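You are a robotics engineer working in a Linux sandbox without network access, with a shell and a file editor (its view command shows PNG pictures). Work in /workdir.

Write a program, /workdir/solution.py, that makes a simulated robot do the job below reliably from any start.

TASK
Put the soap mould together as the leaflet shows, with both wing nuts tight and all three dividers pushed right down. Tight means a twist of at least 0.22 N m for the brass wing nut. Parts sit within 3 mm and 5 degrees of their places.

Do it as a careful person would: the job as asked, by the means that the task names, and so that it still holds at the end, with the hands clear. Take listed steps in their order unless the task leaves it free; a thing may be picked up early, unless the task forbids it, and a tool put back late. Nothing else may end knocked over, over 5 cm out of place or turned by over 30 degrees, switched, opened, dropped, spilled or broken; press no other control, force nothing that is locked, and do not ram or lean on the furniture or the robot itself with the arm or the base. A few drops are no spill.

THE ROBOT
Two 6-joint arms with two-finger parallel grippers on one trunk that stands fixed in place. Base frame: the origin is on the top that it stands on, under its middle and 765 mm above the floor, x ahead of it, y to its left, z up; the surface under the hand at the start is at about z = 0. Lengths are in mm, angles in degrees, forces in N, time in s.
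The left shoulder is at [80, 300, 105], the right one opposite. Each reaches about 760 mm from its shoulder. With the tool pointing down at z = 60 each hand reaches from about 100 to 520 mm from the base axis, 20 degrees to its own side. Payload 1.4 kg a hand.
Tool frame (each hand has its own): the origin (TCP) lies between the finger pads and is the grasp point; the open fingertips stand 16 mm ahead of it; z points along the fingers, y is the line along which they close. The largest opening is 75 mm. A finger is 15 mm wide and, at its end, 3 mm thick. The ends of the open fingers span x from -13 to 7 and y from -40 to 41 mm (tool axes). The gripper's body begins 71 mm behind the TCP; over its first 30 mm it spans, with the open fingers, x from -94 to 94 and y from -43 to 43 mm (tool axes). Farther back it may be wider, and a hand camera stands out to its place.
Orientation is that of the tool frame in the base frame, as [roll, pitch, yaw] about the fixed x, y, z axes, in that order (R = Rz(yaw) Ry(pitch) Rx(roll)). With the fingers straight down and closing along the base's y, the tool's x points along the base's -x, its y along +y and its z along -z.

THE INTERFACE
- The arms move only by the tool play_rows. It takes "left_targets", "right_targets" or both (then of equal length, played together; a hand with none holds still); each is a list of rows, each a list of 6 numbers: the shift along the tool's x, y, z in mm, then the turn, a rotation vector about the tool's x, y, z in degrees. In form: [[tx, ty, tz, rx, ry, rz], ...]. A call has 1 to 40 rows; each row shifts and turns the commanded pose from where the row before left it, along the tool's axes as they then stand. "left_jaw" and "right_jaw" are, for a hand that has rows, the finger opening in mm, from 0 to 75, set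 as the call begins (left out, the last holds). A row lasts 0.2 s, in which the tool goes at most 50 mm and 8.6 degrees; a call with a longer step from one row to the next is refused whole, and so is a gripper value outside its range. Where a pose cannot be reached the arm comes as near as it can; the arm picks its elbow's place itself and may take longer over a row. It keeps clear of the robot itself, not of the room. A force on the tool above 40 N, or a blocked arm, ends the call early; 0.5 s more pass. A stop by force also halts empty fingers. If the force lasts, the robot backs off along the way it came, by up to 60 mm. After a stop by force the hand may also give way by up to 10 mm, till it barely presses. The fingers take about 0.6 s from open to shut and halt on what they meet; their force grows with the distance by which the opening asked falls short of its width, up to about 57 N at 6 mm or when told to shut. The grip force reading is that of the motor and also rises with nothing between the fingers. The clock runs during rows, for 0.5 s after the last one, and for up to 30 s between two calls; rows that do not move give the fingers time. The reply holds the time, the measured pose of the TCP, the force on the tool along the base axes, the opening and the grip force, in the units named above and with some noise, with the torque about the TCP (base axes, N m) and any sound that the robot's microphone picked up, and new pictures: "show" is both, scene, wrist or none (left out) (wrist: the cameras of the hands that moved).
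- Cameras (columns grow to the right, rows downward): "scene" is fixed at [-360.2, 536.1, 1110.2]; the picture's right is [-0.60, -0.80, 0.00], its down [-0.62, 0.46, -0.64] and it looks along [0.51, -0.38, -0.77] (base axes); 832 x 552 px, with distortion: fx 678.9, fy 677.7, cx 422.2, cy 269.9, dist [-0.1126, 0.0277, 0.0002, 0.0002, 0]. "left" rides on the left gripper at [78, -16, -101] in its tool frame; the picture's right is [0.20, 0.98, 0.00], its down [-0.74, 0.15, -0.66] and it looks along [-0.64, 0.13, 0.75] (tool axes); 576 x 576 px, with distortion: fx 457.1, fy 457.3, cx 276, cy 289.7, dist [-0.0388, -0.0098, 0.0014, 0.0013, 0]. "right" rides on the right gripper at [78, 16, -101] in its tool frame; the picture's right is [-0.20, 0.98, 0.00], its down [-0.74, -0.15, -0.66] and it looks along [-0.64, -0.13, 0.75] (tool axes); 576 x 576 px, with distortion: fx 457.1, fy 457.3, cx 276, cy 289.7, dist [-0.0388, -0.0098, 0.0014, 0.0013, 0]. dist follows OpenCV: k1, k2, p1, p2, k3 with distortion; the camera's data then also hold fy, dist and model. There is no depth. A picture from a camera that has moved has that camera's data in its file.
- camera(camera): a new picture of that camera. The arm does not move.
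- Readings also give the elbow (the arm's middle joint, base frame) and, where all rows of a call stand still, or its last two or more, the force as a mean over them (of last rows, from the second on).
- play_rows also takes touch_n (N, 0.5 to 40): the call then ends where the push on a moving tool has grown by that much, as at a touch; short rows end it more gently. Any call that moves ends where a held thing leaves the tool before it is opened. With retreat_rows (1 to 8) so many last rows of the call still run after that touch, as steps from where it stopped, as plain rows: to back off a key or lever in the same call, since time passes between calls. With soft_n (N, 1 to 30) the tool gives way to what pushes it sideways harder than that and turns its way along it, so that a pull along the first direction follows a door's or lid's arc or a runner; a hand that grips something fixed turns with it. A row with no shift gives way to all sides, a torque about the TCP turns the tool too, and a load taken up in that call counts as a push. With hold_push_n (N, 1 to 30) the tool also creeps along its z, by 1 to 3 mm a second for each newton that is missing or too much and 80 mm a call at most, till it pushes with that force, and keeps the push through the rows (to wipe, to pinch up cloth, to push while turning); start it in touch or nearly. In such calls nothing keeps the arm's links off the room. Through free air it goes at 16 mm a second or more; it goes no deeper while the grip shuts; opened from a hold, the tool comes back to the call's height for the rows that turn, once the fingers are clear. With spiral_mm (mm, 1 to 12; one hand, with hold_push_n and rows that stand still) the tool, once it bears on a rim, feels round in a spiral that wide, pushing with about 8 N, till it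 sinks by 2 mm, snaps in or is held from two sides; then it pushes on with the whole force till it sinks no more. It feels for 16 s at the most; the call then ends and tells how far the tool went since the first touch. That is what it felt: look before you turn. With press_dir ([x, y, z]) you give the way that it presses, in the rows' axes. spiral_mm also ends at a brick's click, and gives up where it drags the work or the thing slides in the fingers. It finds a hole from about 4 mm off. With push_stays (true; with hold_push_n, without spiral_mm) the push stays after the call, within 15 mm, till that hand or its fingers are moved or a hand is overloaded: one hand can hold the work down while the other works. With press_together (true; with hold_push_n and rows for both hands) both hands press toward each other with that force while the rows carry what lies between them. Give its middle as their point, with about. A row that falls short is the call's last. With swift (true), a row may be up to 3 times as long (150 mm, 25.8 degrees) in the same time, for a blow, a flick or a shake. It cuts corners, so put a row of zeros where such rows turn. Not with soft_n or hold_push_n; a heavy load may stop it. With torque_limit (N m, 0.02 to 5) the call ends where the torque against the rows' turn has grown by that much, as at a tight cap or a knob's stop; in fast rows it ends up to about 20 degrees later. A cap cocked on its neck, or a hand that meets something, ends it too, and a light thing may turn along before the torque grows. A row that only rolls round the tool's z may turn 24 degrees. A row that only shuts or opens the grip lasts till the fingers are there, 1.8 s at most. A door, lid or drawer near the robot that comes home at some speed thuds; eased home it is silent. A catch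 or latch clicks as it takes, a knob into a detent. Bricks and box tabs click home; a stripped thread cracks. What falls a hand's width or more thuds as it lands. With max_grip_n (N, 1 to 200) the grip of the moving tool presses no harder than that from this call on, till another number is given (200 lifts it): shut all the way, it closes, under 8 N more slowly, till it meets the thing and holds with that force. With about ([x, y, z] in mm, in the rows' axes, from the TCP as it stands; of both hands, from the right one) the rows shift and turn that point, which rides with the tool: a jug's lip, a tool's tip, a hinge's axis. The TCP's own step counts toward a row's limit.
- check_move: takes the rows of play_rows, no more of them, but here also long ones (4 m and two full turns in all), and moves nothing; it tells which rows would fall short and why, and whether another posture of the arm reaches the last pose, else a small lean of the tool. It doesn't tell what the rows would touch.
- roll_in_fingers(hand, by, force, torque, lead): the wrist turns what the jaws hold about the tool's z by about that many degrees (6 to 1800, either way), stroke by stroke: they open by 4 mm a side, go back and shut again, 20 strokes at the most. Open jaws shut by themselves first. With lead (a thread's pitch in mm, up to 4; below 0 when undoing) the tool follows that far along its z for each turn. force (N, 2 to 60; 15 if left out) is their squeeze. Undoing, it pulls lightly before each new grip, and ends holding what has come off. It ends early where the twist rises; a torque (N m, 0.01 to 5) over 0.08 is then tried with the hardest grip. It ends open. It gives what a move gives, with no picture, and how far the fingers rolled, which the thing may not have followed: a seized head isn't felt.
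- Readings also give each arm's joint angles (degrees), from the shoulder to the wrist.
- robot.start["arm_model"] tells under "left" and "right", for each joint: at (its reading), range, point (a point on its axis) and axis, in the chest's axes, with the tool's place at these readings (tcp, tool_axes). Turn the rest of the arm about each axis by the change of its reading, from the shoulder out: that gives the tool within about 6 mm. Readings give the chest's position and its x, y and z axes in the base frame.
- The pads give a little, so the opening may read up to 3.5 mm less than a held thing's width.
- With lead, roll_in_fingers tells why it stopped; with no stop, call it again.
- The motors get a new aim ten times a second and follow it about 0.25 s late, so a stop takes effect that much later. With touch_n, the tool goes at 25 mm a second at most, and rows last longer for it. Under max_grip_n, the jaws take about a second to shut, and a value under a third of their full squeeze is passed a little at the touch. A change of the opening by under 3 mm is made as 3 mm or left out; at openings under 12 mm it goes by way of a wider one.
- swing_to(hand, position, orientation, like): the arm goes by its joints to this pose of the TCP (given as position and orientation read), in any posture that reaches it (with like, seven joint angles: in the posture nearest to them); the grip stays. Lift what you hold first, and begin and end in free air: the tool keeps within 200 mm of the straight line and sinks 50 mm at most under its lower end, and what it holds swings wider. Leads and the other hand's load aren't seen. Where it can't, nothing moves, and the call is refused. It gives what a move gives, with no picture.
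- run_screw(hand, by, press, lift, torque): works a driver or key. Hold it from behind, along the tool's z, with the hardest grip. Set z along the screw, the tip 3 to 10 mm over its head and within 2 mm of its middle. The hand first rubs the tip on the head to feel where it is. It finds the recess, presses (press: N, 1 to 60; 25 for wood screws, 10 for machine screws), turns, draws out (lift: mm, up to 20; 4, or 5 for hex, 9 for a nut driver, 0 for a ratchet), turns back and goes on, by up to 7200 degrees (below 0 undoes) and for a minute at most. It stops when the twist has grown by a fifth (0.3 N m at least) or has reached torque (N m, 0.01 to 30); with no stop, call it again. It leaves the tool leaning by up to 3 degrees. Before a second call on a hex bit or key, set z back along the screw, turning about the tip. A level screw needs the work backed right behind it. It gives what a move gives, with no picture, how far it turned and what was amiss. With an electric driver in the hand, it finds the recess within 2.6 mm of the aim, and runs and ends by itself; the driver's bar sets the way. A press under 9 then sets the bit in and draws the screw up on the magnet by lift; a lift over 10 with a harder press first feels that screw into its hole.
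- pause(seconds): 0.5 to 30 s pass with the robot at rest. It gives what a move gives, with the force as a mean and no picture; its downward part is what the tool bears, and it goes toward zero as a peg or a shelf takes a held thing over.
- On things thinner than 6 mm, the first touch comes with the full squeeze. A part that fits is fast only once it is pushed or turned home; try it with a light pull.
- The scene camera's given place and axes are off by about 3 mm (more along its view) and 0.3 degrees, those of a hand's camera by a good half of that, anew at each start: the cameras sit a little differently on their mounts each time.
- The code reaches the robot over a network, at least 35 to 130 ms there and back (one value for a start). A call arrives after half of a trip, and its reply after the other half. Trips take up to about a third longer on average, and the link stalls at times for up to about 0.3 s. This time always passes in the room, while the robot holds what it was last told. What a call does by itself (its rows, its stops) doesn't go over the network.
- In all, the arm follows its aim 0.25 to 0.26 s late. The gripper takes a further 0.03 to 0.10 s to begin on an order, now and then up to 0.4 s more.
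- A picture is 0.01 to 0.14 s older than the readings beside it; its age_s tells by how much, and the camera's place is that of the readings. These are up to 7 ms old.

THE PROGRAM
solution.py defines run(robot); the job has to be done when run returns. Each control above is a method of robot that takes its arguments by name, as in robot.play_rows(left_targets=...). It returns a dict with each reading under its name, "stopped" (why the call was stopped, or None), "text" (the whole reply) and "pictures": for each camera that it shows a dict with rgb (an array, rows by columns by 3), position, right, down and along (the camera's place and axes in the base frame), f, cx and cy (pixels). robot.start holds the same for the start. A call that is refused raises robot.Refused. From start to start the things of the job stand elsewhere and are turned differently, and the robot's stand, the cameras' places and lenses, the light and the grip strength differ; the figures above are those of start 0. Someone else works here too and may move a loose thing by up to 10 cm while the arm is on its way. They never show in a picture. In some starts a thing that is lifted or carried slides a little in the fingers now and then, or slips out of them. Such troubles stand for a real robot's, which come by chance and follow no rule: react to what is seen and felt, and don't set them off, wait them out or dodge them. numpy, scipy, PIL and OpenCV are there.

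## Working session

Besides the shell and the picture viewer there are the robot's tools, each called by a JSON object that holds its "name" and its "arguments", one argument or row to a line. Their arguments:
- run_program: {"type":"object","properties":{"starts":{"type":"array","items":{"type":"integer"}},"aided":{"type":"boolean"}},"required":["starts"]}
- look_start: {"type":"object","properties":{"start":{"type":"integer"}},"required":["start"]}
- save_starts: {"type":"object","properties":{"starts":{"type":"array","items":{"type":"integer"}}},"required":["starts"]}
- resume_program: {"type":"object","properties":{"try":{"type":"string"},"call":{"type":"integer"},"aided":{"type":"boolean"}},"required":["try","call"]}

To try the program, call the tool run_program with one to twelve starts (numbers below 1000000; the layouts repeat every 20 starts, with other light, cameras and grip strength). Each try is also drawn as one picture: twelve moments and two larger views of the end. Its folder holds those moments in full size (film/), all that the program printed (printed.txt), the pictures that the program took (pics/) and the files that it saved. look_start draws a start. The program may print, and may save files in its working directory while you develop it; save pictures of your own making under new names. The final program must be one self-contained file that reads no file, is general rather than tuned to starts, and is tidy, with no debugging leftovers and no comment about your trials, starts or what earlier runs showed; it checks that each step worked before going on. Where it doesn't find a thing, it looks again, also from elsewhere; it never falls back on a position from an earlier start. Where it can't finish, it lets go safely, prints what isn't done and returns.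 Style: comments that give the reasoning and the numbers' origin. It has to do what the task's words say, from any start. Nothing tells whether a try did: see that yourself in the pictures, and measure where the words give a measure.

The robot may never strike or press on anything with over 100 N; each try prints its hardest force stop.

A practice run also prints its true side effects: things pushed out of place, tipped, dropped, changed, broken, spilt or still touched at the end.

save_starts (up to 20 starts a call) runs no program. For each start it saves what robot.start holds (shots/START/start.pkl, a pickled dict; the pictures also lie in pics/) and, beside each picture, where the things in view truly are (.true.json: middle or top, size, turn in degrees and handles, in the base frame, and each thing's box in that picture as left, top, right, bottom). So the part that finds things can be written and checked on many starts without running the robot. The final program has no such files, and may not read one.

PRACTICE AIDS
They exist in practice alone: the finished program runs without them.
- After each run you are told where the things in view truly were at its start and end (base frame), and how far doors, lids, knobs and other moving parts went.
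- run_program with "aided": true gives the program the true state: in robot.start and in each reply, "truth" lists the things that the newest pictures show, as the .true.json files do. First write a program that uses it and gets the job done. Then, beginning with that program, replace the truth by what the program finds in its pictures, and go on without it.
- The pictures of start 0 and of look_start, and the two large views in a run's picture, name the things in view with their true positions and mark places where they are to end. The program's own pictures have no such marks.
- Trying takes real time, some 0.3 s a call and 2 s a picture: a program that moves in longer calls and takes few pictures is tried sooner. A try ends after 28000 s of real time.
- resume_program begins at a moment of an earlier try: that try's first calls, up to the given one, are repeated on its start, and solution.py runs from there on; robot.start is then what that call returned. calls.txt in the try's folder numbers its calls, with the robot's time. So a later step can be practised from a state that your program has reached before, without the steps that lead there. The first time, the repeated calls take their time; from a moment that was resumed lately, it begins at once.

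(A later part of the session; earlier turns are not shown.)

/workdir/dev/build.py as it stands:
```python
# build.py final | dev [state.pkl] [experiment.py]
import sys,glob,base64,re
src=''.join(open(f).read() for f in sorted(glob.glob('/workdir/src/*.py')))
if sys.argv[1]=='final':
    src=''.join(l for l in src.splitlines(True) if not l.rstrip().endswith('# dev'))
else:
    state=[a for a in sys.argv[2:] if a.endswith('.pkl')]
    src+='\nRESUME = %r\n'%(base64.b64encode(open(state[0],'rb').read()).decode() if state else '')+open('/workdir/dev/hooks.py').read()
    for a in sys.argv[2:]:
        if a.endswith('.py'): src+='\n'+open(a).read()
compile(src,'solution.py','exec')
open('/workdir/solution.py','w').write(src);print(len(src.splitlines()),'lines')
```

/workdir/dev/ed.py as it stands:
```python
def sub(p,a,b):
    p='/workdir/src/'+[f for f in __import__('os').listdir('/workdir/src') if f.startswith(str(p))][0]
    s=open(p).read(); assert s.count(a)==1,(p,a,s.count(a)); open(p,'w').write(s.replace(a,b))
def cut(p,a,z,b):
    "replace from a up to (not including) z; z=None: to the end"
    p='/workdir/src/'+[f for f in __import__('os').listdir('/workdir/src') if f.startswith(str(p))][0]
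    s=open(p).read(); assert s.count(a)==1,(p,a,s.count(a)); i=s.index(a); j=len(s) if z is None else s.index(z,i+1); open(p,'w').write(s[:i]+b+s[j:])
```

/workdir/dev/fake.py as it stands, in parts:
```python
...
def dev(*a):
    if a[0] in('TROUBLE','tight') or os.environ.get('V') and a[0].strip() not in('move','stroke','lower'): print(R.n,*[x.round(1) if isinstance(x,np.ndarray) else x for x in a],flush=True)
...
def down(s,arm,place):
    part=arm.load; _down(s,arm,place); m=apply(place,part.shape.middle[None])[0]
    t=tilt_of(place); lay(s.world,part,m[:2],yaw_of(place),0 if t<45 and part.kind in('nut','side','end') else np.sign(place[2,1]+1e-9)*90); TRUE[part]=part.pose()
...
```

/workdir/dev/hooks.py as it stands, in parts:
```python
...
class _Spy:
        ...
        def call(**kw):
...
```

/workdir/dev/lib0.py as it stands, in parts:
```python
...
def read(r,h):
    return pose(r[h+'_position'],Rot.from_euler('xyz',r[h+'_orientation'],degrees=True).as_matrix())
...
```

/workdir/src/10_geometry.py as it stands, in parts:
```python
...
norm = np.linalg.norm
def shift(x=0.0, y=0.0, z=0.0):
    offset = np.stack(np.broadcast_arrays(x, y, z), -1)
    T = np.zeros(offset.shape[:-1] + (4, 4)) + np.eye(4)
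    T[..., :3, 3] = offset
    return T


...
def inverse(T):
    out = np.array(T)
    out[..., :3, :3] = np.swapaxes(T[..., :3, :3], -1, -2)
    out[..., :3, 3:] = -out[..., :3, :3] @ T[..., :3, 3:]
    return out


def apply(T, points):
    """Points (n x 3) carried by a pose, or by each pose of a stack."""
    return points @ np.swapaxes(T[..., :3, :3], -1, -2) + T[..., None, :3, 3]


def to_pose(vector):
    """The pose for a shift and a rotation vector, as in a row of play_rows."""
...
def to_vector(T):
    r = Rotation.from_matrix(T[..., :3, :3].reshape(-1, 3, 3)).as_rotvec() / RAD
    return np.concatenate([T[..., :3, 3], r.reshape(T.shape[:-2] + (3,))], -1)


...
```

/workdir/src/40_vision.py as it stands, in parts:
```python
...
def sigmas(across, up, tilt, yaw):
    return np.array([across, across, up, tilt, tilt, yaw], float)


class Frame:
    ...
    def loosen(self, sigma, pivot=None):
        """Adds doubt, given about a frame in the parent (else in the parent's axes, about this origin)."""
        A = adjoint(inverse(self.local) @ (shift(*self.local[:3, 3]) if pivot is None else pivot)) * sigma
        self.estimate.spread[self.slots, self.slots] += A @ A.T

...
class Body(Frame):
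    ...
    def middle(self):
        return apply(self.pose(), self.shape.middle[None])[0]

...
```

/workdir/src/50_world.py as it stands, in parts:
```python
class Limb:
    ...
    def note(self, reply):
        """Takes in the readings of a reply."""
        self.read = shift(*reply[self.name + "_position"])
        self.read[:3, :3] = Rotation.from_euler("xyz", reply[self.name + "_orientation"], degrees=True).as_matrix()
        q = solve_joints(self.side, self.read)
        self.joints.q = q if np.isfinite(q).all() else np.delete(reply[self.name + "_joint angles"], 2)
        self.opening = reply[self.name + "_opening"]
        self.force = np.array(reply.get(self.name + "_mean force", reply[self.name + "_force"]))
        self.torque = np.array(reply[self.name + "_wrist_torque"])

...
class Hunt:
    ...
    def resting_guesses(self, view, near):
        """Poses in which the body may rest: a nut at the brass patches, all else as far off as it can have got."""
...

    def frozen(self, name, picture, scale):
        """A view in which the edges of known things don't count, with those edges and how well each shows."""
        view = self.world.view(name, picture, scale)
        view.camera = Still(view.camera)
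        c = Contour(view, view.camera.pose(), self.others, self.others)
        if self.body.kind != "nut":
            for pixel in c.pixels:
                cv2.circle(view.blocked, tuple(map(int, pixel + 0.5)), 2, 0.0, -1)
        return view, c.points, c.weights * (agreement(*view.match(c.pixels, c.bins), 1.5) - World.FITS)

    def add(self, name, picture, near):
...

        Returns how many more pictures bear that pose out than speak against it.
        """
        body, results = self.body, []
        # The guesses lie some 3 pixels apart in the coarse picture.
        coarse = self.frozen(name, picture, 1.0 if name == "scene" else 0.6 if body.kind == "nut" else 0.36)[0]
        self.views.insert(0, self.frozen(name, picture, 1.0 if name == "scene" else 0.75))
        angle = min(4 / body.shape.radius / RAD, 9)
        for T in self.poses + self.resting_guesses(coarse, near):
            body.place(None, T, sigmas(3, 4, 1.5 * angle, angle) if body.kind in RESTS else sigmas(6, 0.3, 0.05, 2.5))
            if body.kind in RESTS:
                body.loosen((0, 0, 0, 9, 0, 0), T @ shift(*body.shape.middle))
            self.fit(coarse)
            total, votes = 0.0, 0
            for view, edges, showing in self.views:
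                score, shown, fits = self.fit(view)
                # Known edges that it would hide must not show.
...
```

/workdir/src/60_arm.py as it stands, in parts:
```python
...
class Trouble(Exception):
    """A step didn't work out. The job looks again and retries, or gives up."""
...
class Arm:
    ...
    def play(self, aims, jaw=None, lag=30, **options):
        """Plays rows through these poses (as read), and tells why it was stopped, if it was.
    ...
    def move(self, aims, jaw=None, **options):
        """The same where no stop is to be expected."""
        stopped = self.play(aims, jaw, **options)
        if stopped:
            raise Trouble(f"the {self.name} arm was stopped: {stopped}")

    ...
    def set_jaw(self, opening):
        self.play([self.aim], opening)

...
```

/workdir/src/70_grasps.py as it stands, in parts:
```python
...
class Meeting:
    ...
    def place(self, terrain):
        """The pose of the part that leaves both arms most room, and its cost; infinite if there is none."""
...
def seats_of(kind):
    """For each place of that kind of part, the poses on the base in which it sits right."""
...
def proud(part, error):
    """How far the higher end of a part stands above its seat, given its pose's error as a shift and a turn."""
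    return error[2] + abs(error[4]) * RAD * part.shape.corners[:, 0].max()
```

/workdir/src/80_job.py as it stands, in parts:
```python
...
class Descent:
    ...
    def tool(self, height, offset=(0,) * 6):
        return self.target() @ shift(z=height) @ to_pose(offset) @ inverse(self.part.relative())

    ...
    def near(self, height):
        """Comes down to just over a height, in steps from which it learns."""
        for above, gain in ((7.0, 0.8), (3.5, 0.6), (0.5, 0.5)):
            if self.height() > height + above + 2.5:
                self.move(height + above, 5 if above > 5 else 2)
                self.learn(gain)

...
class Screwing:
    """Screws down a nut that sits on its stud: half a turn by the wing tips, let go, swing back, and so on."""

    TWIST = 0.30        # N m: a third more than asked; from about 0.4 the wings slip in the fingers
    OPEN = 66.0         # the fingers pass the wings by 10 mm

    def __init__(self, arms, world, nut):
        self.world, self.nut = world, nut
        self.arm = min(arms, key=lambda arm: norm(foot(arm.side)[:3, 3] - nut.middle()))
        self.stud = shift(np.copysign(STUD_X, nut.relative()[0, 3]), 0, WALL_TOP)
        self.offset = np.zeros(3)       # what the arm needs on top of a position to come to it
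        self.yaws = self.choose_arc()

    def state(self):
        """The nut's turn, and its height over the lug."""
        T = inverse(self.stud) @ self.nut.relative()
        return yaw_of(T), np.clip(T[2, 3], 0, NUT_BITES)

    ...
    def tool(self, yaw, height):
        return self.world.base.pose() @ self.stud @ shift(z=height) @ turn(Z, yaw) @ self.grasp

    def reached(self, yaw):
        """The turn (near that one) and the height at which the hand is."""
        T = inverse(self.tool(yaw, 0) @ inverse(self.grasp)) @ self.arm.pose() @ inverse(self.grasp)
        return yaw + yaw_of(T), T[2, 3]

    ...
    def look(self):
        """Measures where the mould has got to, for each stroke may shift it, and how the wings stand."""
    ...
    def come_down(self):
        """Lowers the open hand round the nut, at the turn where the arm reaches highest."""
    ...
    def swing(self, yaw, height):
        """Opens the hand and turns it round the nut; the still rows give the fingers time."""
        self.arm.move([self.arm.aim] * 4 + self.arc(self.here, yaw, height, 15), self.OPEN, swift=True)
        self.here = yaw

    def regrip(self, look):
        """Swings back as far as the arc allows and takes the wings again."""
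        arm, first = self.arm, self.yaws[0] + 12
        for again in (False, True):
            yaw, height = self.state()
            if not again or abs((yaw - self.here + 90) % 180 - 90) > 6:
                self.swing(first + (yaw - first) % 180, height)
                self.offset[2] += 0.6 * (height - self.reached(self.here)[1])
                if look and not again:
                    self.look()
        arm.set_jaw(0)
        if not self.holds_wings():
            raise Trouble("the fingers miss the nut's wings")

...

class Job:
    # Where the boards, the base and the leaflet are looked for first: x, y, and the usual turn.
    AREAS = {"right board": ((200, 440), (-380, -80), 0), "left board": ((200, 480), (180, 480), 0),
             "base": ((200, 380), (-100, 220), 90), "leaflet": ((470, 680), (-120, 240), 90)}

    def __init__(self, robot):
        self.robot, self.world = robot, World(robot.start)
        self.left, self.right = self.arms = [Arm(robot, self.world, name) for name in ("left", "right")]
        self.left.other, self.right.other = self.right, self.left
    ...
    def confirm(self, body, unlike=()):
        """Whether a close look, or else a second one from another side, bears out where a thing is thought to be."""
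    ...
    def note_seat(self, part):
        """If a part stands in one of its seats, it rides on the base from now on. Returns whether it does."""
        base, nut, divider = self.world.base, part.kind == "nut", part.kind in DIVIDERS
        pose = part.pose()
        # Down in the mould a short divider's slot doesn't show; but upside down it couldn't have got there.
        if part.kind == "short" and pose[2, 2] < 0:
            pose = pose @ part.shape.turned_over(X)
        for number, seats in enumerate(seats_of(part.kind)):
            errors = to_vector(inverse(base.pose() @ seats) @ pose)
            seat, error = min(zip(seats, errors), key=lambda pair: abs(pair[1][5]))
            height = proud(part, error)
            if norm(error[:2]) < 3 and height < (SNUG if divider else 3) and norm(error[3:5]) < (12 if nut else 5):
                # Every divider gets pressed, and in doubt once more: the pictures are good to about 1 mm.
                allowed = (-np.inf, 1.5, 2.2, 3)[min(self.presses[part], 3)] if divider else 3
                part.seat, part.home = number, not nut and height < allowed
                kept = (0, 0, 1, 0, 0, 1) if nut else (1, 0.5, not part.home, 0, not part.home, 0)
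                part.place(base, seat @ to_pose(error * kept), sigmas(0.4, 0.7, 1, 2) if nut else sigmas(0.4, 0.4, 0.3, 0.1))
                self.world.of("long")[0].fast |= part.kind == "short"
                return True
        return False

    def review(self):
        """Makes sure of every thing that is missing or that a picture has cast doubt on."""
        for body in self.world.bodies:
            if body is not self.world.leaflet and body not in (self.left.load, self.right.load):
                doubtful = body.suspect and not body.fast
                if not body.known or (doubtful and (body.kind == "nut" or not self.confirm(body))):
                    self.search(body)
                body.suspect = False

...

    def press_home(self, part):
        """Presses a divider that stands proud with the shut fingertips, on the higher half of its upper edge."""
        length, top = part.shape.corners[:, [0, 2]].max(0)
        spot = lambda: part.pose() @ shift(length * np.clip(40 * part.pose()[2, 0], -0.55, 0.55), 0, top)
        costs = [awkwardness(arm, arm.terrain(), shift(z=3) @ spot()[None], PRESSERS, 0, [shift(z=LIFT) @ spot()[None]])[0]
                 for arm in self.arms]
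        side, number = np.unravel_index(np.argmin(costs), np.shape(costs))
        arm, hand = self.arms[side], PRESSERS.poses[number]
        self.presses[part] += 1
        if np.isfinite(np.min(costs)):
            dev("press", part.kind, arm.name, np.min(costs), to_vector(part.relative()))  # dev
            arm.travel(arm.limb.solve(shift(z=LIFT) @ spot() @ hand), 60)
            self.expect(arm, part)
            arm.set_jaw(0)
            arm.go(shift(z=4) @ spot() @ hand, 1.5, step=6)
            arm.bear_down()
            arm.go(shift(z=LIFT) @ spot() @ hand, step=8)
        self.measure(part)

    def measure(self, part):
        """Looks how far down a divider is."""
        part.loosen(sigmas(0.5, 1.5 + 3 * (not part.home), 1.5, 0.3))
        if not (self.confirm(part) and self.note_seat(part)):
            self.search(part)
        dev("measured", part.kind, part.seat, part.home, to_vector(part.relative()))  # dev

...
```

```bash
cd /workdir; sed -n 402,425p src/80_job.py; cat dev/ed.py; grep -n "torque\|grip_force" dev/fake.py; grep -n "def sigmas" -A4 src/40_vision.py;  grep -n "def loosen" -A14 src/40_vision.py
```

```text
    def take(self, part, hold):
        """Picks a part up. The hand comes from above, but along the faces that it will pinch."""
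        arm, lift, grasp = hold.arm, lift_of(self.world, part), part.pose() @ hold.grasp
        way = unit(UP - grasp[2, 1] * grasp[:3, 1])
        arm.require(arm.limb.solve(grasp))
        arm.travel(arm.limb.solve(shift(*(LIFT * way)) @ grasp), hold.opening)
        if part.kind == "nut":
            # Its height is known best from what it rests on; it may have rocked or rolled since it was seen.
            part.place(None, shift(z=np.clip(self.world.sinking(part), -4, 4)) @ part.pose(), sigmas(2, 0.7, 0, 2))
            part.loosen((0, 0, 0, 10, 2, 4), part.pose() @ shift(z=9))
        self.seize(part, hold, way, [12])
        arm.go(shift(z=lift) @ arm.pose(), step=8)
        arm.rise_clear()
        self.check_load(arm)

    def pass_over(self, carry):
        """Passes the load to the other hand."""
        giver, heir, hold = carry.hold.arm, carry.heir.arm, carry.heir
        part, away = giver.load, shift(z=-Meeting.AWAY)
        if not heir.parked():
            self.park()
        giver.travel(giver.limb.solve(carry.place @ inverse(part.relative())))
        self.check_load(giver)
        carry.hold.grasp = inverse(part.relative())
def sub(p,a,b):
    p='/workdir/src/'+[f for f in __import__('os').listdir('/workdir/src') if f.startswith(str(p))][0]
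    s=open(p).read(); assert s.count(a)==1,(p,a,s.count(a)); open(p,'w').write(s.replace(a,b))
def cut(p,a,z,b):
    "replace from a up to (not including) z; z=None: to the end"
    p='/workdir/src/'+[f for f in __import__('os').listdir('/workdir/src') if f.startswith(str(p))][0]
    s=open(p).read(); assert s.count(a)==1,(p,a,s.count(a)); i=s.index(a); j=len(s) if z is None else s.index(z,i+1); open(p,'w').write(s[:i]+b+s[j:])
20:            if 'torque_limit' in kw: R.turned+=1
21:            s.r[h+'_wrist_torque']=[0,0,0.5 if R.turned%4==0 else 0]
22:            if 'torque_limit' in kw and R.turned%5 in (0,4): s.r['stopped']='torque'
145:def sigmas(across, up, tilt, yaw):
146-    return np.array([across, across, up, tilt, tilt, yaw], float)
147-
148-
149-class Frame:
161:    def loosen(self, sigma, pivot=None):
162-        """Adds doubt, given about a frame in the parent (else in the parent's axes, about this origin)."""
163-        A = adjoint(inverse(self.local) @ (shift(*self.local[:3, 3]) if pivot is None else pivot)) * sigma
164-        self.estimate.spread[self.slots, self.slots] += A @ A.T
165-
166-    def relative(self):
167-        return self.local @ to_pose(self.estimate.mean[self.slots])
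168-
169-    def pose(self):
170-        return self.parent.pose() @ self.relative() if self.parent else self.relative()
171-
172-    def motion(self):
173-        """6 x SIZE: how this frame moves, in the outer axes, with each entry of the estimate."""
174-        M = self.parent.motion() if self.parent else np.zeros((6, Estimate.SIZE))
175-        M[:, self.slots] += adjoint(self.pose())
```

```bash
cd /workdir; cp -r src src_029; cat > /tmp/e.py <<'E'
exec(open('dev/ed.py').read())
sub(50,'''        self.opening = reply[self.name + "_opening"]
''','''        self.opening, self.squeeze = reply[self.name + "_opening"], reply[self.name + "_grip_force"]
''')
sub(50,'''    def frozen(self, name''','''    def seated_guesses(self, near):
        """Poses in those free seats of the mould that are near."""
        kind, base = self.body.kind, self.world.base
        taken = [b.seat for b in self.others if b.kind == kind]
        seats = seats_of(kind) if kind in RESTS and base.known else []
        poses = [T for number, turns in enumerate(seats) if number not in taken for T in base.pose() @ turns[:9]]
        return [T for T in poses if norm(T[:2, 3] - near[:2]) < 40]

    def frozen(self, name''')
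sub(50,"for T in self.poses + self.resting_guesses(coarse, near):","for T in self.poses + self.seated_guesses(near) + self.resting_guesses(coarse, near):")
sub(80,'''    TWIST = 0.30        # N m: a third more than asked; from about 0.4 the wings slip in the fingers
    OPEN = 66.0         # the fingers pass the wings by 10 mm
''','''    TIGHT = 0.34        # N m as read: the 0.22 asked for, and up to 0.1 that is only the joints' friction
    OPEN = 66.0         # the fingers pass the wings by 10 mm
    SPANNER = 20.0      # they just clear the boss,
    BEARING = 62.0      # and their edges then meet the wings with the hand turned that far back from the wing tips
''')
cut(80,"    def regrip(self, look):","class Job:",'''    def swing_back(self, behind, look):
        """Swings back as far as the arc allows, to that many degrees behind the wing tips."""
        first = self.yaws[0] + 12
        for again in (False, True):
            yaw, height = self.state()
            if not again or abs((yaw + behind - self.here + 90) % 180 - 90) > 6:
                self.swing(first + (yaw + behind - first) % 180, height)
                self.offset[2] += 0.6 * (height - self.reached(self.here)[1])
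                if look and not again:
                    self.look()

    def stroke(self, look):
        """Takes the nut by its wing tips and turns it as far as the arc goes. Returns whether it resisted."""
        arm, end = self.arm, self.yaws[0]
        self.swing_back(0, look)
        arm.set_jaw(0)
        if abs(arm.limb.opening + 1 - 2 * WING_TIP[0]) > 2.5:
            raise Trouble("the fingers miss the nut's wings")
        # Aiming 2 mm low presses with about 4 N: the thread catches, and the mould stays down.
        # As the turn begins, friction alone lets the torque grow by up to 0.2 N m.
        height = self.state()[1]
        stopped = arm.play(self.arc(self.here, end, height - 2, 8.2) + self.arc(end, end, height - 2, 1) * 2, torque_limit=0.3)
        yaw = self.reached((self.here + end) / 2)[0]
        height -= PITCH * (self.here - yaw) / 360
        dev("  stroke", self.here - yaw, self.reached(yaw)[1], height, arm.limb.opening, arm.limb.force, arm.limb.torque[2])  # dev
        self.note(yaw, height)
        self.here = yaw if stopped else end
        if stopped:
            self.offset = (arm.pose() - self.tool(yaw, height - 1))[:3, 3]      # a stop resets the command
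        if height < NUT_BITES - PITCH:
            for part in [self.nut] + self.world.of("side") + self.world.of("end"):
                part.fast = True
        return bool(stopped)

    def tighten(self):
        """Turns the nut on in small steps, reading the twist at rest. Returns whether it got tight within the arc.

        The wing tips would slip from the pads at 0.3 N m, so here the fingers' edges drive the wings, as a spanner would.
        """
        arm, twists = self.arm, [0.0]
        self.swing_back(self.BEARING + 6, look=True)
        arm.set_jaw(self.SPANNER)
        height = self.state()[1]
        # Readings scatter by some 0.03 N m, so two in a row have to agree.
        while min(twists[-2:]) < self.TIGHT and self.here > self.yaws[0]:
            self.here = max(self.here - np.clip(70 * (self.TIGHT - twists[-1]), 3, 12), self.yaws[0])
            arm.move(self.arc(self.here, self.here, height + 0.5, 1) * 4)
            twists.append(arm.limb.torque[2])
            dev("  twist", self.here, twists[-1], arm.limb.squeeze, arm.limb.opening, arm.limb.force, self.reached(self.here)[1])  # dev
        self.note(self.reached(self.here)[0] - self.BEARING, height)
        return min(twists[-2:]) >= self.TIGHT

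    def run(self):
        """Screws the nut down and tightens it; a last picture has to show it down on the lug."""
        entry = self.here = self.come_down()
        # 12 half turns bring it down, and the thread may take two more to catch. The arc may run out once in tightening.
        tight = any(self.stroke(look=number % 2 == 1) and (self.tighten() or self.tighten()) for number in range(22))
        self.swing(entry, 2)
        self.arm.go(self.tool(entry, LIFT), step=8)
        self.look()
        dev("tight", tight / 50, self.state(), to_vector(self.world.base.pose()))  # dev
        if not tight or self.state()[1] > 4:
            raise Trouble("the nut doesn't screw down")
        self.nut.home = True


''')
cut(80,"        for number, seats in enumerate(seats_of(part.kind)):\n            errors","    def review(self):",'''        for number, seats in enumerate(seats_of(part.kind)):
            seat = min(seats, key=lambda seat: abs(to_vector(inverse(base.pose() @ seat) @ pose)[5]))
            error = to_vector(inverse(base.pose() @ seat) @ pose)
            aside = norm((apply(to_pose(error), part.shape.middle[None])[0] - part.shape.middle)[:2])
            # The walls keep a short divider level, better than the pictures can tell.
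            height = error[2] if short else proud(part, error)
            square = norm(error[3:5]) < 12 if nut else norm(error[3:5]) < 5 and abs(error[5]) < 3.5
            if aside < 3 and height < (SNUG if divider else 3) and square:
                # The pictures are good to about 1 mm; the oftener a divider was pressed, the likelier that is all it is.
                allowed = min(1.4 + 0.5 * self.presses[part], 3) if divider else 3
                unpressed = part.kind == "long" and not self.presses[part]
                part.seat, part.home = number, height < allowed and not (nut or unpressed)
                # Of the errors, it keeps those that its seat has the play for.
                kept = (0, 0, 1, 0, 0, 1) if nut or short else (1, 0.5, not part.home, 0, not part.home, 0)
                part.place(base, seat @ to_pose(error * kept), sigmas(0.4, 0.7, 1, 2) if nut or short else sigmas(0.4, 0.4, 0.3, 0.1))
                self.world.of("long")[0].fast |= short
                return True
        return False

''')
sub(80,'''        base, nut, divider = self.world.base, part.kind == "nut", part.kind in DIVIDERS
        pose = part.pose()
''','''        nut, short, divider = part.kind == "nut", part.kind == "short", part.kind in DIVIDERS
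        base, pose = self.world.base, part.pose()
''')
sub(80,'''if part.kind == "short" and pose[2, 2] < 0:''','''if short and pose[2, 2] < 0:''')
cut(80,"    def press_home(self, part):","        costs = [awk",'''    def press_home(self, part):
        """Presses a divider down with the shut fingertips: the long one on its higher half, a short one on its middle."""
        if part.kind == "short" and not self.presses[part]:
            # It mostly drops home by itself, and pressing could only swivel it.
            self.measure(part)
            if part.home or part.seat is None:
                return
        length, top = part.shape.corners[:, [0, 2]].max(0) * (part.kind == "long", 1)
        spot = lambda: part.pose() @ shift(length * np.clip(40 * part.pose()[2, 0], -0.55, 0.55), 0, top)
''')
cut(80,"    def measure(self, part):","        if not (self.confirm(part) and",'''    def measure(self, part):
        """Looks how far down a divider is, and how square."""
        part.loosen(sigmas(0.5, 1.5 + 3 * (not part.home), *((1.5, 0.3) if part.kind == "long" else (0.5, 2.5))))
''')
E
python3 /tmp/e.py; grep -n "^def apply" -A5 src/10_geometry.py; cat dev/fake.py
```

```text
47:def apply(T, points):
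48-    """Points (n x 3) carried by a pose, or by each pose of a stack."""
49-    return points @ np.swapaxes(T[..., :3, :3], -1, -2) + T[..., None, :3, 3]
50-
51-
52-def to_pose(vector):
# fake.py start [drop kind tilt y]: the whole job on a kinematic stand-in, to catch plain errors
import os; os.environ.setdefault('OPENBLAS_NUM_THREADS','1')
exec(open('/workdir/dev/sim0.py').read())
def dev(*a):
    if a[0] in('TROUBLE','tight') or os.environ.get('V') and a[0].strip() not in('move','stroke','lower'): print(R.n,*[x.round(1) if isinstance(x,np.ndarray) else x for x in a],flush=True)
class R:
    n=0; width={'left':0,'right':0}; turned=0; seq=''
    class Refused(Exception): pass
    def __init__(s,k):
        s.start=pickle.load(open(f'/workdir/shots/{k}/start.pkl','rb')); s.r=dict(s.start,stopped=None); s.T={}
    def play_rows(s,**kw):
        R.n+=1; s.r['stopped']=None
        for h in('left','right'):
            if h+'_targets' not in kw: continue
            T=s.T.get(h,job.world.limbs[h].read); rows=np.array(kw[h+'_targets']); k=3 if kw.get('swift') else 1
            assert len(rows)<=40 and norm(rows[:,:3],axis=1).max()<=50*k and norm(rows[:,3:],axis=1).max()<=8.6*k,(rows,k)
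            for r in rows: T=T@to_pose(r)
            s.T[h]=T; s.r[h+'_position']=T[:3,3]; s.r[h+'_orientation']=Rotation.from_matrix(T[:3,:3]).as_euler('xyz',degrees=True)
            if h+'_jaw' in kw: s.r[h+'_opening']=kw[h+'_jaw'] or R.width[h]-1
            if 'torque_limit' in kw: R.turned+=1
            s.r[h+'_wrist_torque']=[0,0,0.5 if R.turned%4==0 else 0]
            if 'torque_limit' in kw and R.turned%5 in (0,4): s.r['stopped']='torque'
        return s.r
    def check_move(s,**kw): R.n+=1; return {'text':''}
    def camera(s,camera): R.n+=1; return {'pictures':s.start['pictures']}
    def pause(s,**kw): return s.r
class V:
    def __init__(s,*a): pass
World.view=lambda s,*a:V()
def _see(s,view,watch=()):
    for b in watch:
        if b.parent is s.base and not b.home and not b.fast:
            S=np.concatenate(seats_of(b.kind)); b.place(s.base,S[np.argmin(sum(apart(S,b.relative())))],np.zeros(6))
    return {b:(np.float64(50),np.float64(.7)) for b in s.known()}
World.see=_see
TRUE={}
def _add(s,name,p,near): s.body.place(None,TRUE[s.body],np.zeros(6)); s.views.append(0); return len(s.views)
Hunt.add=_add
_seize,_down,_hover,_run=Job.seize,Job.set_down,Job.hover,Screwing.run
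def seize(s,part,hold,*a): R.width[hold.arm.name]=hold.width; R.seq+=' %s%s%.0f'%(hold.arm.name[0].upper(),part.kind[:2],hold.width); return _seize(s,part,hold,*a)
def down(s,arm,place):
    part=arm.load; _down(s,arm,place); m=apply(place,part.shape.middle[None])[0]
    t=tilt_of(place); lay(s.world,part,m[:2],yaw_of(place),0 if t<45 and part.kind in('nut','side','end') else np.sign(place[2,1]+1e-9)*90); TRUE[part]=part.pose()
DROP=sys.argv[2:]
def hover(s,arm,seat):
    r=_hover(s,arm,seat); part=arm.load
    if DROP and DROP[1]==part.kind:
        mode,_,tilt,y=DROP; DROP.clear(); keep=part.parent,part.local; B=s.world.base.pose()
        lay(s.world,part,apply(B,np.array([[0,float(y),0]]))[0,:2],yaw_of(B)+3,float(tilt)); TRUE[part]=part.pose(); part.place(*keep,np.zeros(6))
        s.robot.r[arm.name+'_opening']=0 if mode=='drop' else 2
    return r

def srun(s): s.note(s.state()[0],3); R.width[s.arm.name]=45.4; s.nut.fast=True; return _run(s)
Job.seize,Job.set_down,Job.hover,Screwing.run=seize,down,hover,srun
for k in map(int,sys.argv[1].split(',')):
    t=time.time(); R.n=0; R.seq=''; DROP[:]=sys.argv[2:]; job=Job(R(k)); w,_=setup(k,'side',90)
    for a,b in zip(job.world.bodies,w.bodies):
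        if b.parent is None: a.place(None,b.pose(),np.zeros(6))
        a.known=a.kind!='nut'; TRUE[a]=b.pose()
    job.surveyed=True; Job.survey=lambda s:s.park()
    job.park(); job.run(); print(k,'calls',R.n,'open',job.open_steps(),R.seq,'%.0fs'%(time.time()-t),flush=True)
```

```bash
cd /workdir; sed -i "s/\[0,0,0.5 if R.turned%4==0 else 0\]/[0,0,0.5 if R.turned%5==0 else 0]/" dev/fake.py; OPENBLAS_NUM_THREADS=1 python3 dev/fake.py 13,18 2>&1 | tail; grep -H " arc " runs/02[269]_*/log.txt | sed 's/runs.//; s/.log.txt:/ /' | awk '$6>1 || $5<10'
```

```text
299 tight 0.02 (np.float64(0.9999999999998223), np.float64(0.3333333333333286)) [256. 128.   0.   0.   0.  91.]
409 tight 0.02 (np.float64(56.00000000000023), np.float64(0.59375)) [256. 128.   0.   0.   0.  91.]
The mould is together.
13 calls 606 open []  Lsi12 Lsi12 Ren30 Ren30 Len30 Rnu45 Rnu45 Lnu18 Llo4 Rsh4 Lsh4 Rsh4 28s
287 tight 0.02 (np.float64(110.99999999999991), np.float64(0.4375)) [305.  80.   0.   0.   0.  83.]
420 tight 0.02 (np.float64(46.00000000000014), np.float64(0.07291666666665719)) [305.  80.   0.   0.   0.  83.]
The mould is together.
18 calls 628 open []  Lsi12 Lsi12 Ren30 Ren30 Len30 Lnu45 Rnu45 Lnu45 Llo4 Rsh4 Lsh4 Rsh4 28s
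022_start1 227 278s arc 8.29 7.00 120.00
022_start4 281 374s arc 9.21 0.00 115.00
022_start4 479 761s arc 9.38 0.00 35.00
022_start7 224 257s arc 8.97 0.00 115.00
022_start8 280 329s arc 8.70 0.00 105.00
022_start9 229 272s arc 8.62 0.00 130.00
026_start10 369 403s arc 8.14 7.00 120.00
026_start10 484 626s arc 9.25 0.00 35.00
026_start11 266 304s arc 8.59 0.00 120.00
026_start11 328 483s arc 8.66 0.00 130.00
026_start11 341 498s arc 7.03 14.00 140.00
026_start11 356 514s arc 7.09 14.00 140.00
026_start11 368 529s arc 8.95 0.00 120.00
026_start11 381 551s arc 8.73 7.00 140.00
026_start11 449 627s arc 9.50 0.00 55.00
026_start12 273 307s arc 8.23 7.00 125.00
026_start12 340 478s arc 8.20 7.00 135.00
026_start12 404 556s arc 9.70 0.00 35.00
026_start13 283 313s arc 8.09 7.00 15.00
026_start13 423 578s arc 9.66 0.00 65.00
026_start13 492 758s arc 9.71 0.00 80.00
026_start13 504 774s arc 9.54 0.00 60.00
026_start13 517 791s arc 3.87 14.00 50.00
026_start13 529 805s arc 3.75 14.00 50.00
026_start13 542 821s arc 9.03 0.00 40.00
026_start14 267 286s arc 7.94 7.00 140.00
026_start14 380 517s arc 9.87 0.00 65.00
026_start15 303 322s arc 8.30 7.00 140.00
026_start15 420 544s arc 9.69 0.00 55.00
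026_start16 271 282s arc 8.68 0.00 120.00
026_start16 342 469s arc 8.45 7.00 140.00
026_start16 416 548s arc 9.72 0.00 40.00
026_start17 251 285s arc 8.76 0.00 100.00
026_start17 367 523s arc 9.83 0.00 25.00
026_start17 413 648s arc 9.63 0.00 25.00
026_start17 446 722s arc 9.64 0.00 30.00
026_start18 274 291s arc 8.38 0.00 120.00
026_start18 391 528s arc 9.68 0.00 50.00
026_start19 288 308s arc 8.81 0.00 120.00
026_start19 358 497s arc 8.80 0.00 120.00
026_start19 376 522s arc 8.72 0.00 120.00
026_start19 388 540s arc 8.71 0.00 120.00
026_start19 400 559s arc 8.75 0.00 120.00
026_start19 412 578s arc 8.82 0.00 120.00
026_start19 424 598s arc 8.88 0.00 125.00
026_start19 436 616s arc 8.97 0.00 125.00
026_start19 448 635s arc 9.03 0.00 125.00
026_start19 462 656s arc 9.11 0.00 125.00
026_start19 474 674s arc 9.19 0.00 125.00
026_start19 486 692s arc 9.26 0.00 130.00
026_start19 498 708s arc 9.20 0.00 130.00
026_start19 510 725s arc 9.22 0.00 130.00
029_start10 337 414s arc 8.22 7.00 125.00
029_start10 480 675s arc 9.55 0.00 35.00
029_start11 256 297s arc 8.65 0.00 120.00
029_start11 366 535s arc 9.53 0.00 55.00
029_start13 284 331s arc 8.36 7.00 25.00
029_start13 397 563s arc 9.79 0.00 75.00
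029_start14 255 280s arc 8.01 7.00 135.00
029_start14 432 599s arc 9.86 0.00 75.00
029_start15 304 336s arc 8.32 0.00 125.00
029_start15 414 564s arc 9.68 0.00 55.00
029_start16 291 313s arc 8.50 7.00 130.00
029_start16 405 532s arc 9.95 0.00 60.00
029_start18 337 362s arc 8.34 0.00 120.00
029_start18 454 587s arc 9.87 0.00 45.00
029_start19 431 536s arc 8.57 0.00 120.00
029_start19 623 896s arc 9.84 0.00 50.00
029_start7 284 308s arc 8.60 0.00 115.00
029_start7 401 545s arc 9.67 0.00 50.00
029_start9 251 273s arc 8.71 0.00 130.00
```

```bash
cd /workdir; python3 dev/build.py dev
```

```text
2798 lines
```

{"name": "run_program", "arguments": {
  "starts": [20,21,22,23,24,25,26,28],
  "aided": true
}}

```text
start 20: the program ran to its end; ended at 1024 s after 694 calls; force stops 0; side effects: none; picture: runs/034_start20/film.png
truly, at the start (base frame, mm): soap mould base middle [294.0, 11.0, 46.0], turned -87.0 degrees; soap mould side middle [306.0, 361.0, 38.0], turned 3.0 degrees; soap mould end middle [375.0, -204.0, 36.0], turned -87.0 degrees; short soap divider middle [282.0, -349.0, 42.0], turned 3.0 degrees; soap mould side middle [310.0, 292.0, 38.0], turned 3.0 degrees; soap mould end middle [378.0, -274.0, 36.0], turned -87.0 degrees; short soap divider middle [407.0, -342.0, 42.0], turned 3.0 degrees; long soap divider middle [313.0, 222.0, 42.0], turned 3.0 degrees; brass wing nut middle [224.0, -171.0, 16.0], turned 41.0 degrees; brass wing nut middle [235.0, -241.0, 17.0], turned -167.0 degrees; right soap mould parts board middle [338.0, -268.0, 12.0], turned -87.0 degrees; left soap mould parts board middle [309.0, 292.0, 12.0], turned -87.0 degrees; soap mould leaflet middle [564.0, 24.0, 133.0], turned -86.0 degrees;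 nativity scene ground middle [302.0, 336.0, -209.0], turned 3.0 degrees
truly, at the end (base frame, mm): soap mould base middle [293.0, 10.0, 46.0], turned -87.0 degrees; soap mould side middle [243.0, 7.0, 46.0], turned -87.0 degrees; soap mould end middle [300.0, -102.0, 48.0], turned -87.0 degrees; short soap divider middle [295.0, -21.0, 54.0], turned 3.0 degrees; soap mould side middle [344.0, 12.0, 46.0], turned -87.0 degrees; soap mould end middle [288.0, 122.0, 48.0], turned 93.0 degrees; short soap divider middle [292.0, 41.0, 54.0], turned 3.0 degrees; long soap divider middle [294.0, 10.0, 54.0], turned -87.0 degrees; brass wing nut middle [287.0, 132.0, 87.0], turned -24.0 degrees; brass wing nut middle [299.0, -112.0, 87.0], turned 101.0 degrees; left soap mould parts board middle [309.0, 292.0, 12.0], turned -87.0 degrees; right soap mould parts board middle [338.0, -268.0, 12.0], turned -87.0 degrees; soap mould leaflet middle [564.0, 24.0, 133.0], turned -86.0 degrees
The mould is together.

start 21: the program ran to its end; ended at 1032 s after 673 calls; force stops 1, the hardest at 40 N; side effects: none; picture: runs/034_start21/film.png
truly, at the start (base frame, mm): soap mould base middle [318.0, 54.0, 46.0], turned -90.0 degrees; soap mould side middle [357.0, 398.0, 38.0], turned -1.0 degrees; soap mould end middle [387.0, -165.0, 36.0], turned -90.0 degrees; short soap divider middle [286.0, -305.0, 42.0], turned 0.0 degrees; soap mould side middle [356.0, 328.0, 38.0], turned -1.0 degrees; soap mould end middle [387.0, -235.0, 36.0], turned -90.0 degrees; short soap divider middle [411.0, -305.0, 42.0], turned 0.0 degrees; long soap divider middle [356.0, 258.0, 42.0], turned -1.0 degrees; brass wing nut middle [226.0, -175.0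, 17.0], turned -88.0 degrees; brass wing nut middle [218.0, -264.0, 17.0], turned 167.0 degrees; left soap mould parts board middle [356.0, 328.0, 12.0], turned -91.0 degrees; right soap mould parts board middle [347.0, -227.0, 12.0], turned -90.0 degrees; soap mould leaflet middle [593.0, 45.0, 133.0], turned -90.0 degrees
truly, at the end (base frame, mm): soap mould base middle [310.0, 69.0, 46.0], turned -90.0 degrees; soap mould side middle [259.0, 68.0, 46.0], turned -90.0 degrees; soap mould end middle [310.0, 180.0, 48.0], turned 90.0 degrees; short soap divider middle [310.0, 37.0, 54.0], turned 0.0 degrees; soap mould side middle [361.0, 68.0, 46.0], turned -90.0 degrees; soap mould end middle [310.0, -44.0, 48.0], turned -90.0 degrees; short soap divider middle [310.0, 99.0, 54.0], turned 0.0 degrees; long soap divider middle [310.0, 68.0, 54.0], turned -90.0 degrees; brass wing nut middle [310.0, 191.0, 87.0], turned -128.0 degrees; brass wing nut middle [310.0, -53.0, 87.0], turned -10.0 degrees; left soap mould parts board middle [356.0, 328.0, 12.0], turned -91.0 degrees; right soap mould parts board middle [347.0, -227.0, 12.0], turned -90.0 degrees; soap mould leaflet middle [593.0, 45.0, 133.0], turned -90.0 degrees
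The mould is together.

start 22: the program ran to its end; ended at 963 s after 645 calls; force stops 1, the hardest at 41 N; side effects: none; picture: runs/034_start22/film.png
truly, at the start (base frame, mm): soap mould base middle [308.0, 56.0, 46.0], turned -90.0 degrees; soap mould side middle [336.0, 406.0, 38.0], turned 0.0 degrees; soap mould end middle [373.0, -152.0, 36.0], turned -87.0 degrees; short soap divider middle [282.0, -297.0, 42.0], turned 3.0 degrees; soap mould side middle [336.0, 336.0, 38.0], turned 0.0 degrees; soap mould end middle [378.0, -222.0, 36.0], turned -87.0 degrees; short soap divider middle [407.0, -290.0, 42.0], turned 3.0 degrees; long soap divider middle [337.0, 266.0, 42.0], turned 0.0 degrees; brass wing nut middle [238.0, -157.0, 20.0], turned -87.0 degrees; brass wing nut middle [212.0, -254.0, 17.0], turned -36.0 degrees; left soap mould parts board middle [336.0, 336.0, 12.0], turned -90.0 degrees; right soap mould parts board middle [337.0, -216.0, 12.0], turned -87.0 degrees; soap mould leaflet middle [578.0, 57.0, 133.0], turned -89.0 degrees
truly, at the end (base frame, mm): soap mould base middle [310.0, 57.0, 46.0], turned -90.0 degrees; soap mould side middle [361.0, 57.0, 46.0], turned -90.0 degrees; soap mould end middle [310.0, -56.0, 48.0], turned -90.0 degrees; short soap divider middle [310.0, 25.0, 54.0], turned 0.0 degrees; soap mould side middle [259.0, 56.0, 46.0], turned -90.0 degrees; soap mould end middle [309.0, 169.0, 48.0], turned 90.0 degrees; short soap divider middle [309.0, 87.0, 54.0], turned 0.0 degrees; long soap divider middle [310.0, 56.0, 54.0], turned -90.0 degrees; brass wing nut middle [310.0, -65.0, 87.0], turned -131.0 degrees; brass wing nut middle [309.0, 179.0, 87.0], turned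 -68.0 degrees; left soap mould parts board middle [336.0, 336.0, 12.0], turned -90.0 degrees; right soap mould parts board middle [337.0, -216.0, 12.0], turned -87.0 degrees; soap mould leaflet middle [578.0, 57.0, 133.0], turned -89.0 degrees
The mould is together.

start 23: the program ran to its end; ended at 1266 s after 850 calls; force stops 0; side effects: none; picture: runs/034_start23/film.png
truly, at the start (base frame, mm): soap mould base middle [266.0, 25.0, 46.0], turned -90.0 degrees; soap mould side middle [302.0, 372.0, 38.0], turned 1.0 degrees; soap mould end middle [335.0, -170.0, 36.0], turned -85.0 degrees; short soap divider middle [224.0, -333.0, 42.0], turned 0.0 degrees; soap mould side middle [304.0, 302.0, 38.0], turned 1.0 degrees; soap mould end middle [324.0, -264.0, 36.0], turned -90.0 degrees; short soap divider middle [349.0, -334.0, 42.0], turned 0.0 degrees; long soap divider middle [305.0, 232.0, 42.0], turned 1.0 degrees; brass wing nut middle [178.0, -157.0, 17.0], turned 118.0 degrees; brass wing nut middle [209.0, -283.0, 17.0], turned -95.0 degrees; left soap mould parts board middle [303.0, 302.0, 12.0], turned -89.0 degrees; right soap mould parts board middle [285.0, -255.0, 12.0], turned -90.0 degrees; soap mould leaflet middle [549.0, 27.0, 133.0], turned -88.0 degrees; nativity scene ground middle [285.0, 350.0, -209.0], turned 0.0 degrees
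truly, at the end (base frame, mm): soap mould base middle [267.0, 25.0, 46.0], turned -90.0 degrees; soap mould side middle [318.0, 24.0, 47.0], turned -90.0 degrees; soap mould end middle [267.0, -88.0, 48.0], turned -90.0 degrees; short soap divider middle [224.0, -333.0, 42.0], turned 0.0 degrees; soap mould side middle [216.0, 24.0, 47.0], turned -90.0 degrees; soap mould end middle [265.0, 137.0, 49.0], turned 90.0 degrees; short soap divider middle [349.0, -334.0, 42.0], turned 0.0 degrees; long soap divider middle [305.0, 232.0, 42.0], turned 1.0 degrees; brass wing nut middle [268.0, -97.0, 87.0], turned 160.0 degrees; brass wing nut middle [209.0, -284.0, 17.0], turned -95.0 degrees; left soap mould parts board middle [303.0, 302.0, 12.0], turned -89.0 degrees; right soap mould parts board middle [285.0, -255.0, 12.0], turned -90.0 degrees; soap mould leaflet middle [549.0, 27.0, 133.0], turned -88.0 degrees
Giving up: the nut can't be fitted.
Not done: nut 2, long 1, short 2, short 1.

start 24: the program ran to its end; ended at 1039 s after 719 calls; force stops 0; side effects: none; picture: runs/034_start24/film.png
truly, at the start (base frame, mm): soap mould base middle [307.0, 28.0, 46.0], turned -94.0 degrees; soap mould side middle [364.0, 375.0, 38.0], turned -4.0 degrees; soap mould end middle [359.0, -195.0, 36.0], turned -94.0 degrees; short soap divider middle [249.0, -327.0, 42.0], turned -4.0 degrees; soap mould side middle [358.0, 305.0, 38.0], turned -4.0 degrees; soap mould end middle [354.0, -265.0, 36.0], turned -94.0 degrees; short soap divider middle [373.0, -336.0, 42.0], turned -4.0 degrees; long soap divider middle [353.0, 235.0, 42.0], turned -4.0 degrees; brass wing nut middle [211.0, -150.0, 17.0], turned -59.0 degrees; brass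 wing nut middle [197.0, -288.0, 17.0], turned -171.0 degrees; left soap mould parts board middle [358.0, 305.0, 12.0], turned -94.0 degrees; right soap mould parts board middle [315.0, -253.0, 12.0], turned -94.0 degrees; soap mould leaflet middle [576.0, 7.0, 133.0], turned -93.0 degrees
truly, at the end (base frame, mm): soap mould base middle [313.0, 28.0, 46.0], turned -96.0 degrees; soap mould side middle [364.0, 23.0, 46.0], turned -96.0 degrees; soap mould end middle [324.0, 140.0, 48.0], turned 84.0 degrees; short soap divider middle [310.0, -3.0, 54.0], turned 174.0 degrees; soap mould side middle [263.0, 33.0, 46.0], turned -96.0 degrees; soap mould end middle [303.0, -84.0, 48.0], turned -96.0 degrees; short soap divider middle [316.0, 58.0, 54.0], turned -5.0 degrees; long soap divider middle [313.0, 28.0, 54.0], turned -95.0 degrees; brass wing nut middle [302.0, -93.0, 87.0], turned 175.0 degrees; brass wing nut middle [325.0, 150.0, 87.0], turned -134.0 degrees; left soap mould parts board middle [358.0, 305.0, 12.0], turned -94.0 degrees; right soap mould parts board middle [315.0, -254.0, 12.0], turned -94.0 degrees; soap mould leaflet middle [576.0, 7.0, 133.0], turned -93.0 degrees
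The mould is together.

start 25: the program ran to its end; ended at 851 s after 577 calls; force stops 0; side effects: none; picture: runs/034_start25/film.png
truly, at the start (base frame, mm): soap mould base middle [309.0, -4.0, 46.0], turned -98.0 degrees; soap mould side middle [426.0, 327.0, 38.0], turned -9.0 degrees; soap mould end middle [347.0, -230.0, 36.0], turned -98.0 degrees; short soap divider middle [229.0, -354.0, 42.0], turned -8.0 degrees; soap mould side middle [415.0, 258.0, 38.0], turned -9.0 degrees; soap mould end middle [337.0, -300.0, 36.0], turned -98.0 degrees; short soap divider middle [352.0, -372.0, 42.0], turned -8.0 degrees; long soap divider middle [403.0, 189.0, 42.0], turned -9.0 degrees; brass wing nut middle [171.0, -197.0, 17.0], turned -159.0 degrees; brass wing nut middle [195.0, -275.0, 17.0], turned -117.0 degrees; left soap mould parts board middle [415.0, 258.0, 12.0], turned -99.0 degrees; right soap mould parts board middle [299.0, -286.0, 12.0], turned -98.0 degrees; soap mould leaflet middle [606.0, -58.0, 133.0], turned -98.0 degrees
truly, at the end (base frame, mm): soap mould base middle [312.0, -3.0, 46.0], turned -101.0 degrees; soap mould side middle [262.0, 6.0, 46.0], turned -101.0 degrees; soap mould end middle [333.0, 107.0, 48.0], turned 79.0 degrees; short soap divider middle [306.0, -34.0, 54.0], turned 169.0 degrees; soap mould side middle [362.0, -13.0, 46.0], turned -101.0 degrees; soap mould end middle [291.0, -114.0, 48.0], turned -101.0 degrees; short soap divider middle [318.0, 27.0, 54.0], turned -11.0 degrees; long soap divider middle [312.0, -4.0, 54.0], turned -101.0 degrees; brass wing nut middle [289.0, -123.0, 87.0], turned -18.0 degrees; brass wing nut middle [334.0, 117.0, 87.0], turned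 -2.0 degrees; left soap mould parts board middle [415.0, 258.0, 12.0], turned -99.0 degrees; right soap mould parts board middle [299.0, -286.0, 12.0], turned -98.0 degrees; soap mould leaflet middle [606.0, -58.0, 133.0], turned -98.0 degrees
The mould is together.

start 26: the program ran to its end; ended at 952 s after 686 calls; force stops 0; side effects: none; picture: runs/034_start26/film.png
truly, at the start (base frame, mm): soap mould base middle [251.0, 83.0, 46.0], turned -83.0 degrees; soap mould side middle [261.0, 432.0, 38.0], turned 2.0 degrees; soap mould end middle [319.0, -135.0, 36.0], turned -88.0 degrees; short soap divider middle [224.0, -278.0, 42.0], turned 2.0 degrees; soap mould side middle [263.0, 362.0, 38.0], turned 2.0 degrees; soap mould end middle [322.0, -205.0, 36.0], turned -88.0 degrees; short soap divider middle [349.0, -274.0, 42.0], turned 2.0 degrees; long soap divider middle [266.0, 292.0, 42.0], turned 2.0 degrees; brass wing nut middle [151.0, -113.0, 16.0], turned 103.0 degrees; brass wing nut middle [203.0, -198.0, 17.0], turned -62.0 degrees; left soap mould parts board middle [263.0, 362.0, 12.0], turned -88.0 degrees; right soap mould parts board middle [281.0, -198.0, 12.0], turned -88.0 degrees; soap mould leaflet middle [512.0, 90.0, 133.0], turned -87.0 degrees
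truly, at the end (base frame, mm): soap mould base middle [253.0, 83.0, 46.0], turned -83.0 degrees; soap mould side middle [304.0, 89.0, 46.0], turned -83.0 degrees; soap mould end middle [239.0, 194.0, 48.0], turned 97.0 degrees; short soap divider middle [257.0, 52.0, 54.0], turned -173.0 degrees; soap mould side middle [203.0, 76.0, 46.0], turned -83.0 degrees; soap mould end middle [267.0, -29.0, 48.0], turned -83.0 degrees; short soap divider middle [250.0, 113.0, 54.0], turned 7.0 degrees; long soap divider middle [253.0, 83.0, 54.0], turned -83.0 degrees; brass wing nut middle [238.0, 204.0, 87.0], turned 7.0 degrees; brass wing nut middle [269.0, -38.0, 87.0], turned -110.0 degrees; left soap mould parts board middle [263.0, 362.0, 12.0], turned -88.0 degrees; right soap mould parts board middle [281.0, -198.0, 12.0], turned -88.0 degrees; soap mould leaflet middle [512.0, 90.0, 133.0], turned -87.0 degrees
The mould is together.

start 28: the program ran to its end; ended at 817 s after 566 calls; force stops 0; side effects: none; picture: runs/034_start28/film.png
truly, at the start (base frame, mm): soap mould base middle [293.0, 47.0, 46.0], turned -85.0 degrees; soap mould side middle [306.0, 393.0, 38.0], turned 5.0 degrees; soap mould end middle [380.0, -165.0, 36.0], turned -85.0 degrees; short soap divider middle [292.0, -312.0, 42.0], turned 5.0 degrees; soap mould side middle [311.0, 324.0, 38.0], turned 5.0 degrees; soap mould end middle [386.0, -235.0, 36.0], turned -85.0 degrees; short soap divider middle [416.0, -302.0, 42.0], turned 5.0 degrees; long soap divider middle [317.0, 254.0, 42.0], turned 5.0 degrees; brass wing nut middle [224.0, -187.0, 17.0], turned 31.0 degrees; brass wing nut middle [239.0, -251.0, 17.0], turned -108.0 degrees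; right soap mould parts board middle [345.0, -230.0, 12.0], turned -85.0 degrees; left soap mould parts board middle [311.0, 324.0, 12.0], turned -85.0 degrees; soap mould leaflet middle [573.0, 64.0, 133.0], turned -84.0 degrees
truly, at the end (base frame, mm): soap mould base middle [292.0, 45.0, 46.0], turned -87.0 degrees; soap mould side middle [241.0, 42.0, 46.0], turned -87.0 degrees; soap mould end middle [298.0, -67.0, 48.0], turned -87.0 degrees; short soap divider middle [294.0, 14.0, 54.0], turned 3.0 degrees; soap mould side middle [343.0, 47.0, 46.0], turned -87.0 degrees; soap mould end middle [287.0, 157.0, 48.0], turned 93.0 degrees; short soap divider middle [291.0, 76.0, 54.0], turned 3.0 degrees; long soap divider middle [292.0, 45.0, 54.0], turned -87.0 degrees; brass wing nut middle [286.0, 167.0, 87.0], turned -42.0 degrees; brass wing nut middle [298.0, -77.0, 87.0], turned 104.0 degrees; left soap mould parts board middle [311.0, 324.0, 12.0], turned -85.0 degrees; right soap mould parts board middle [345.0, -230.0, 12.0], turned -85.0 degrees; soap mould leaflet middle [573.0, 64.0, 133.0], turned -84.0 degrees
The mould is together.
```

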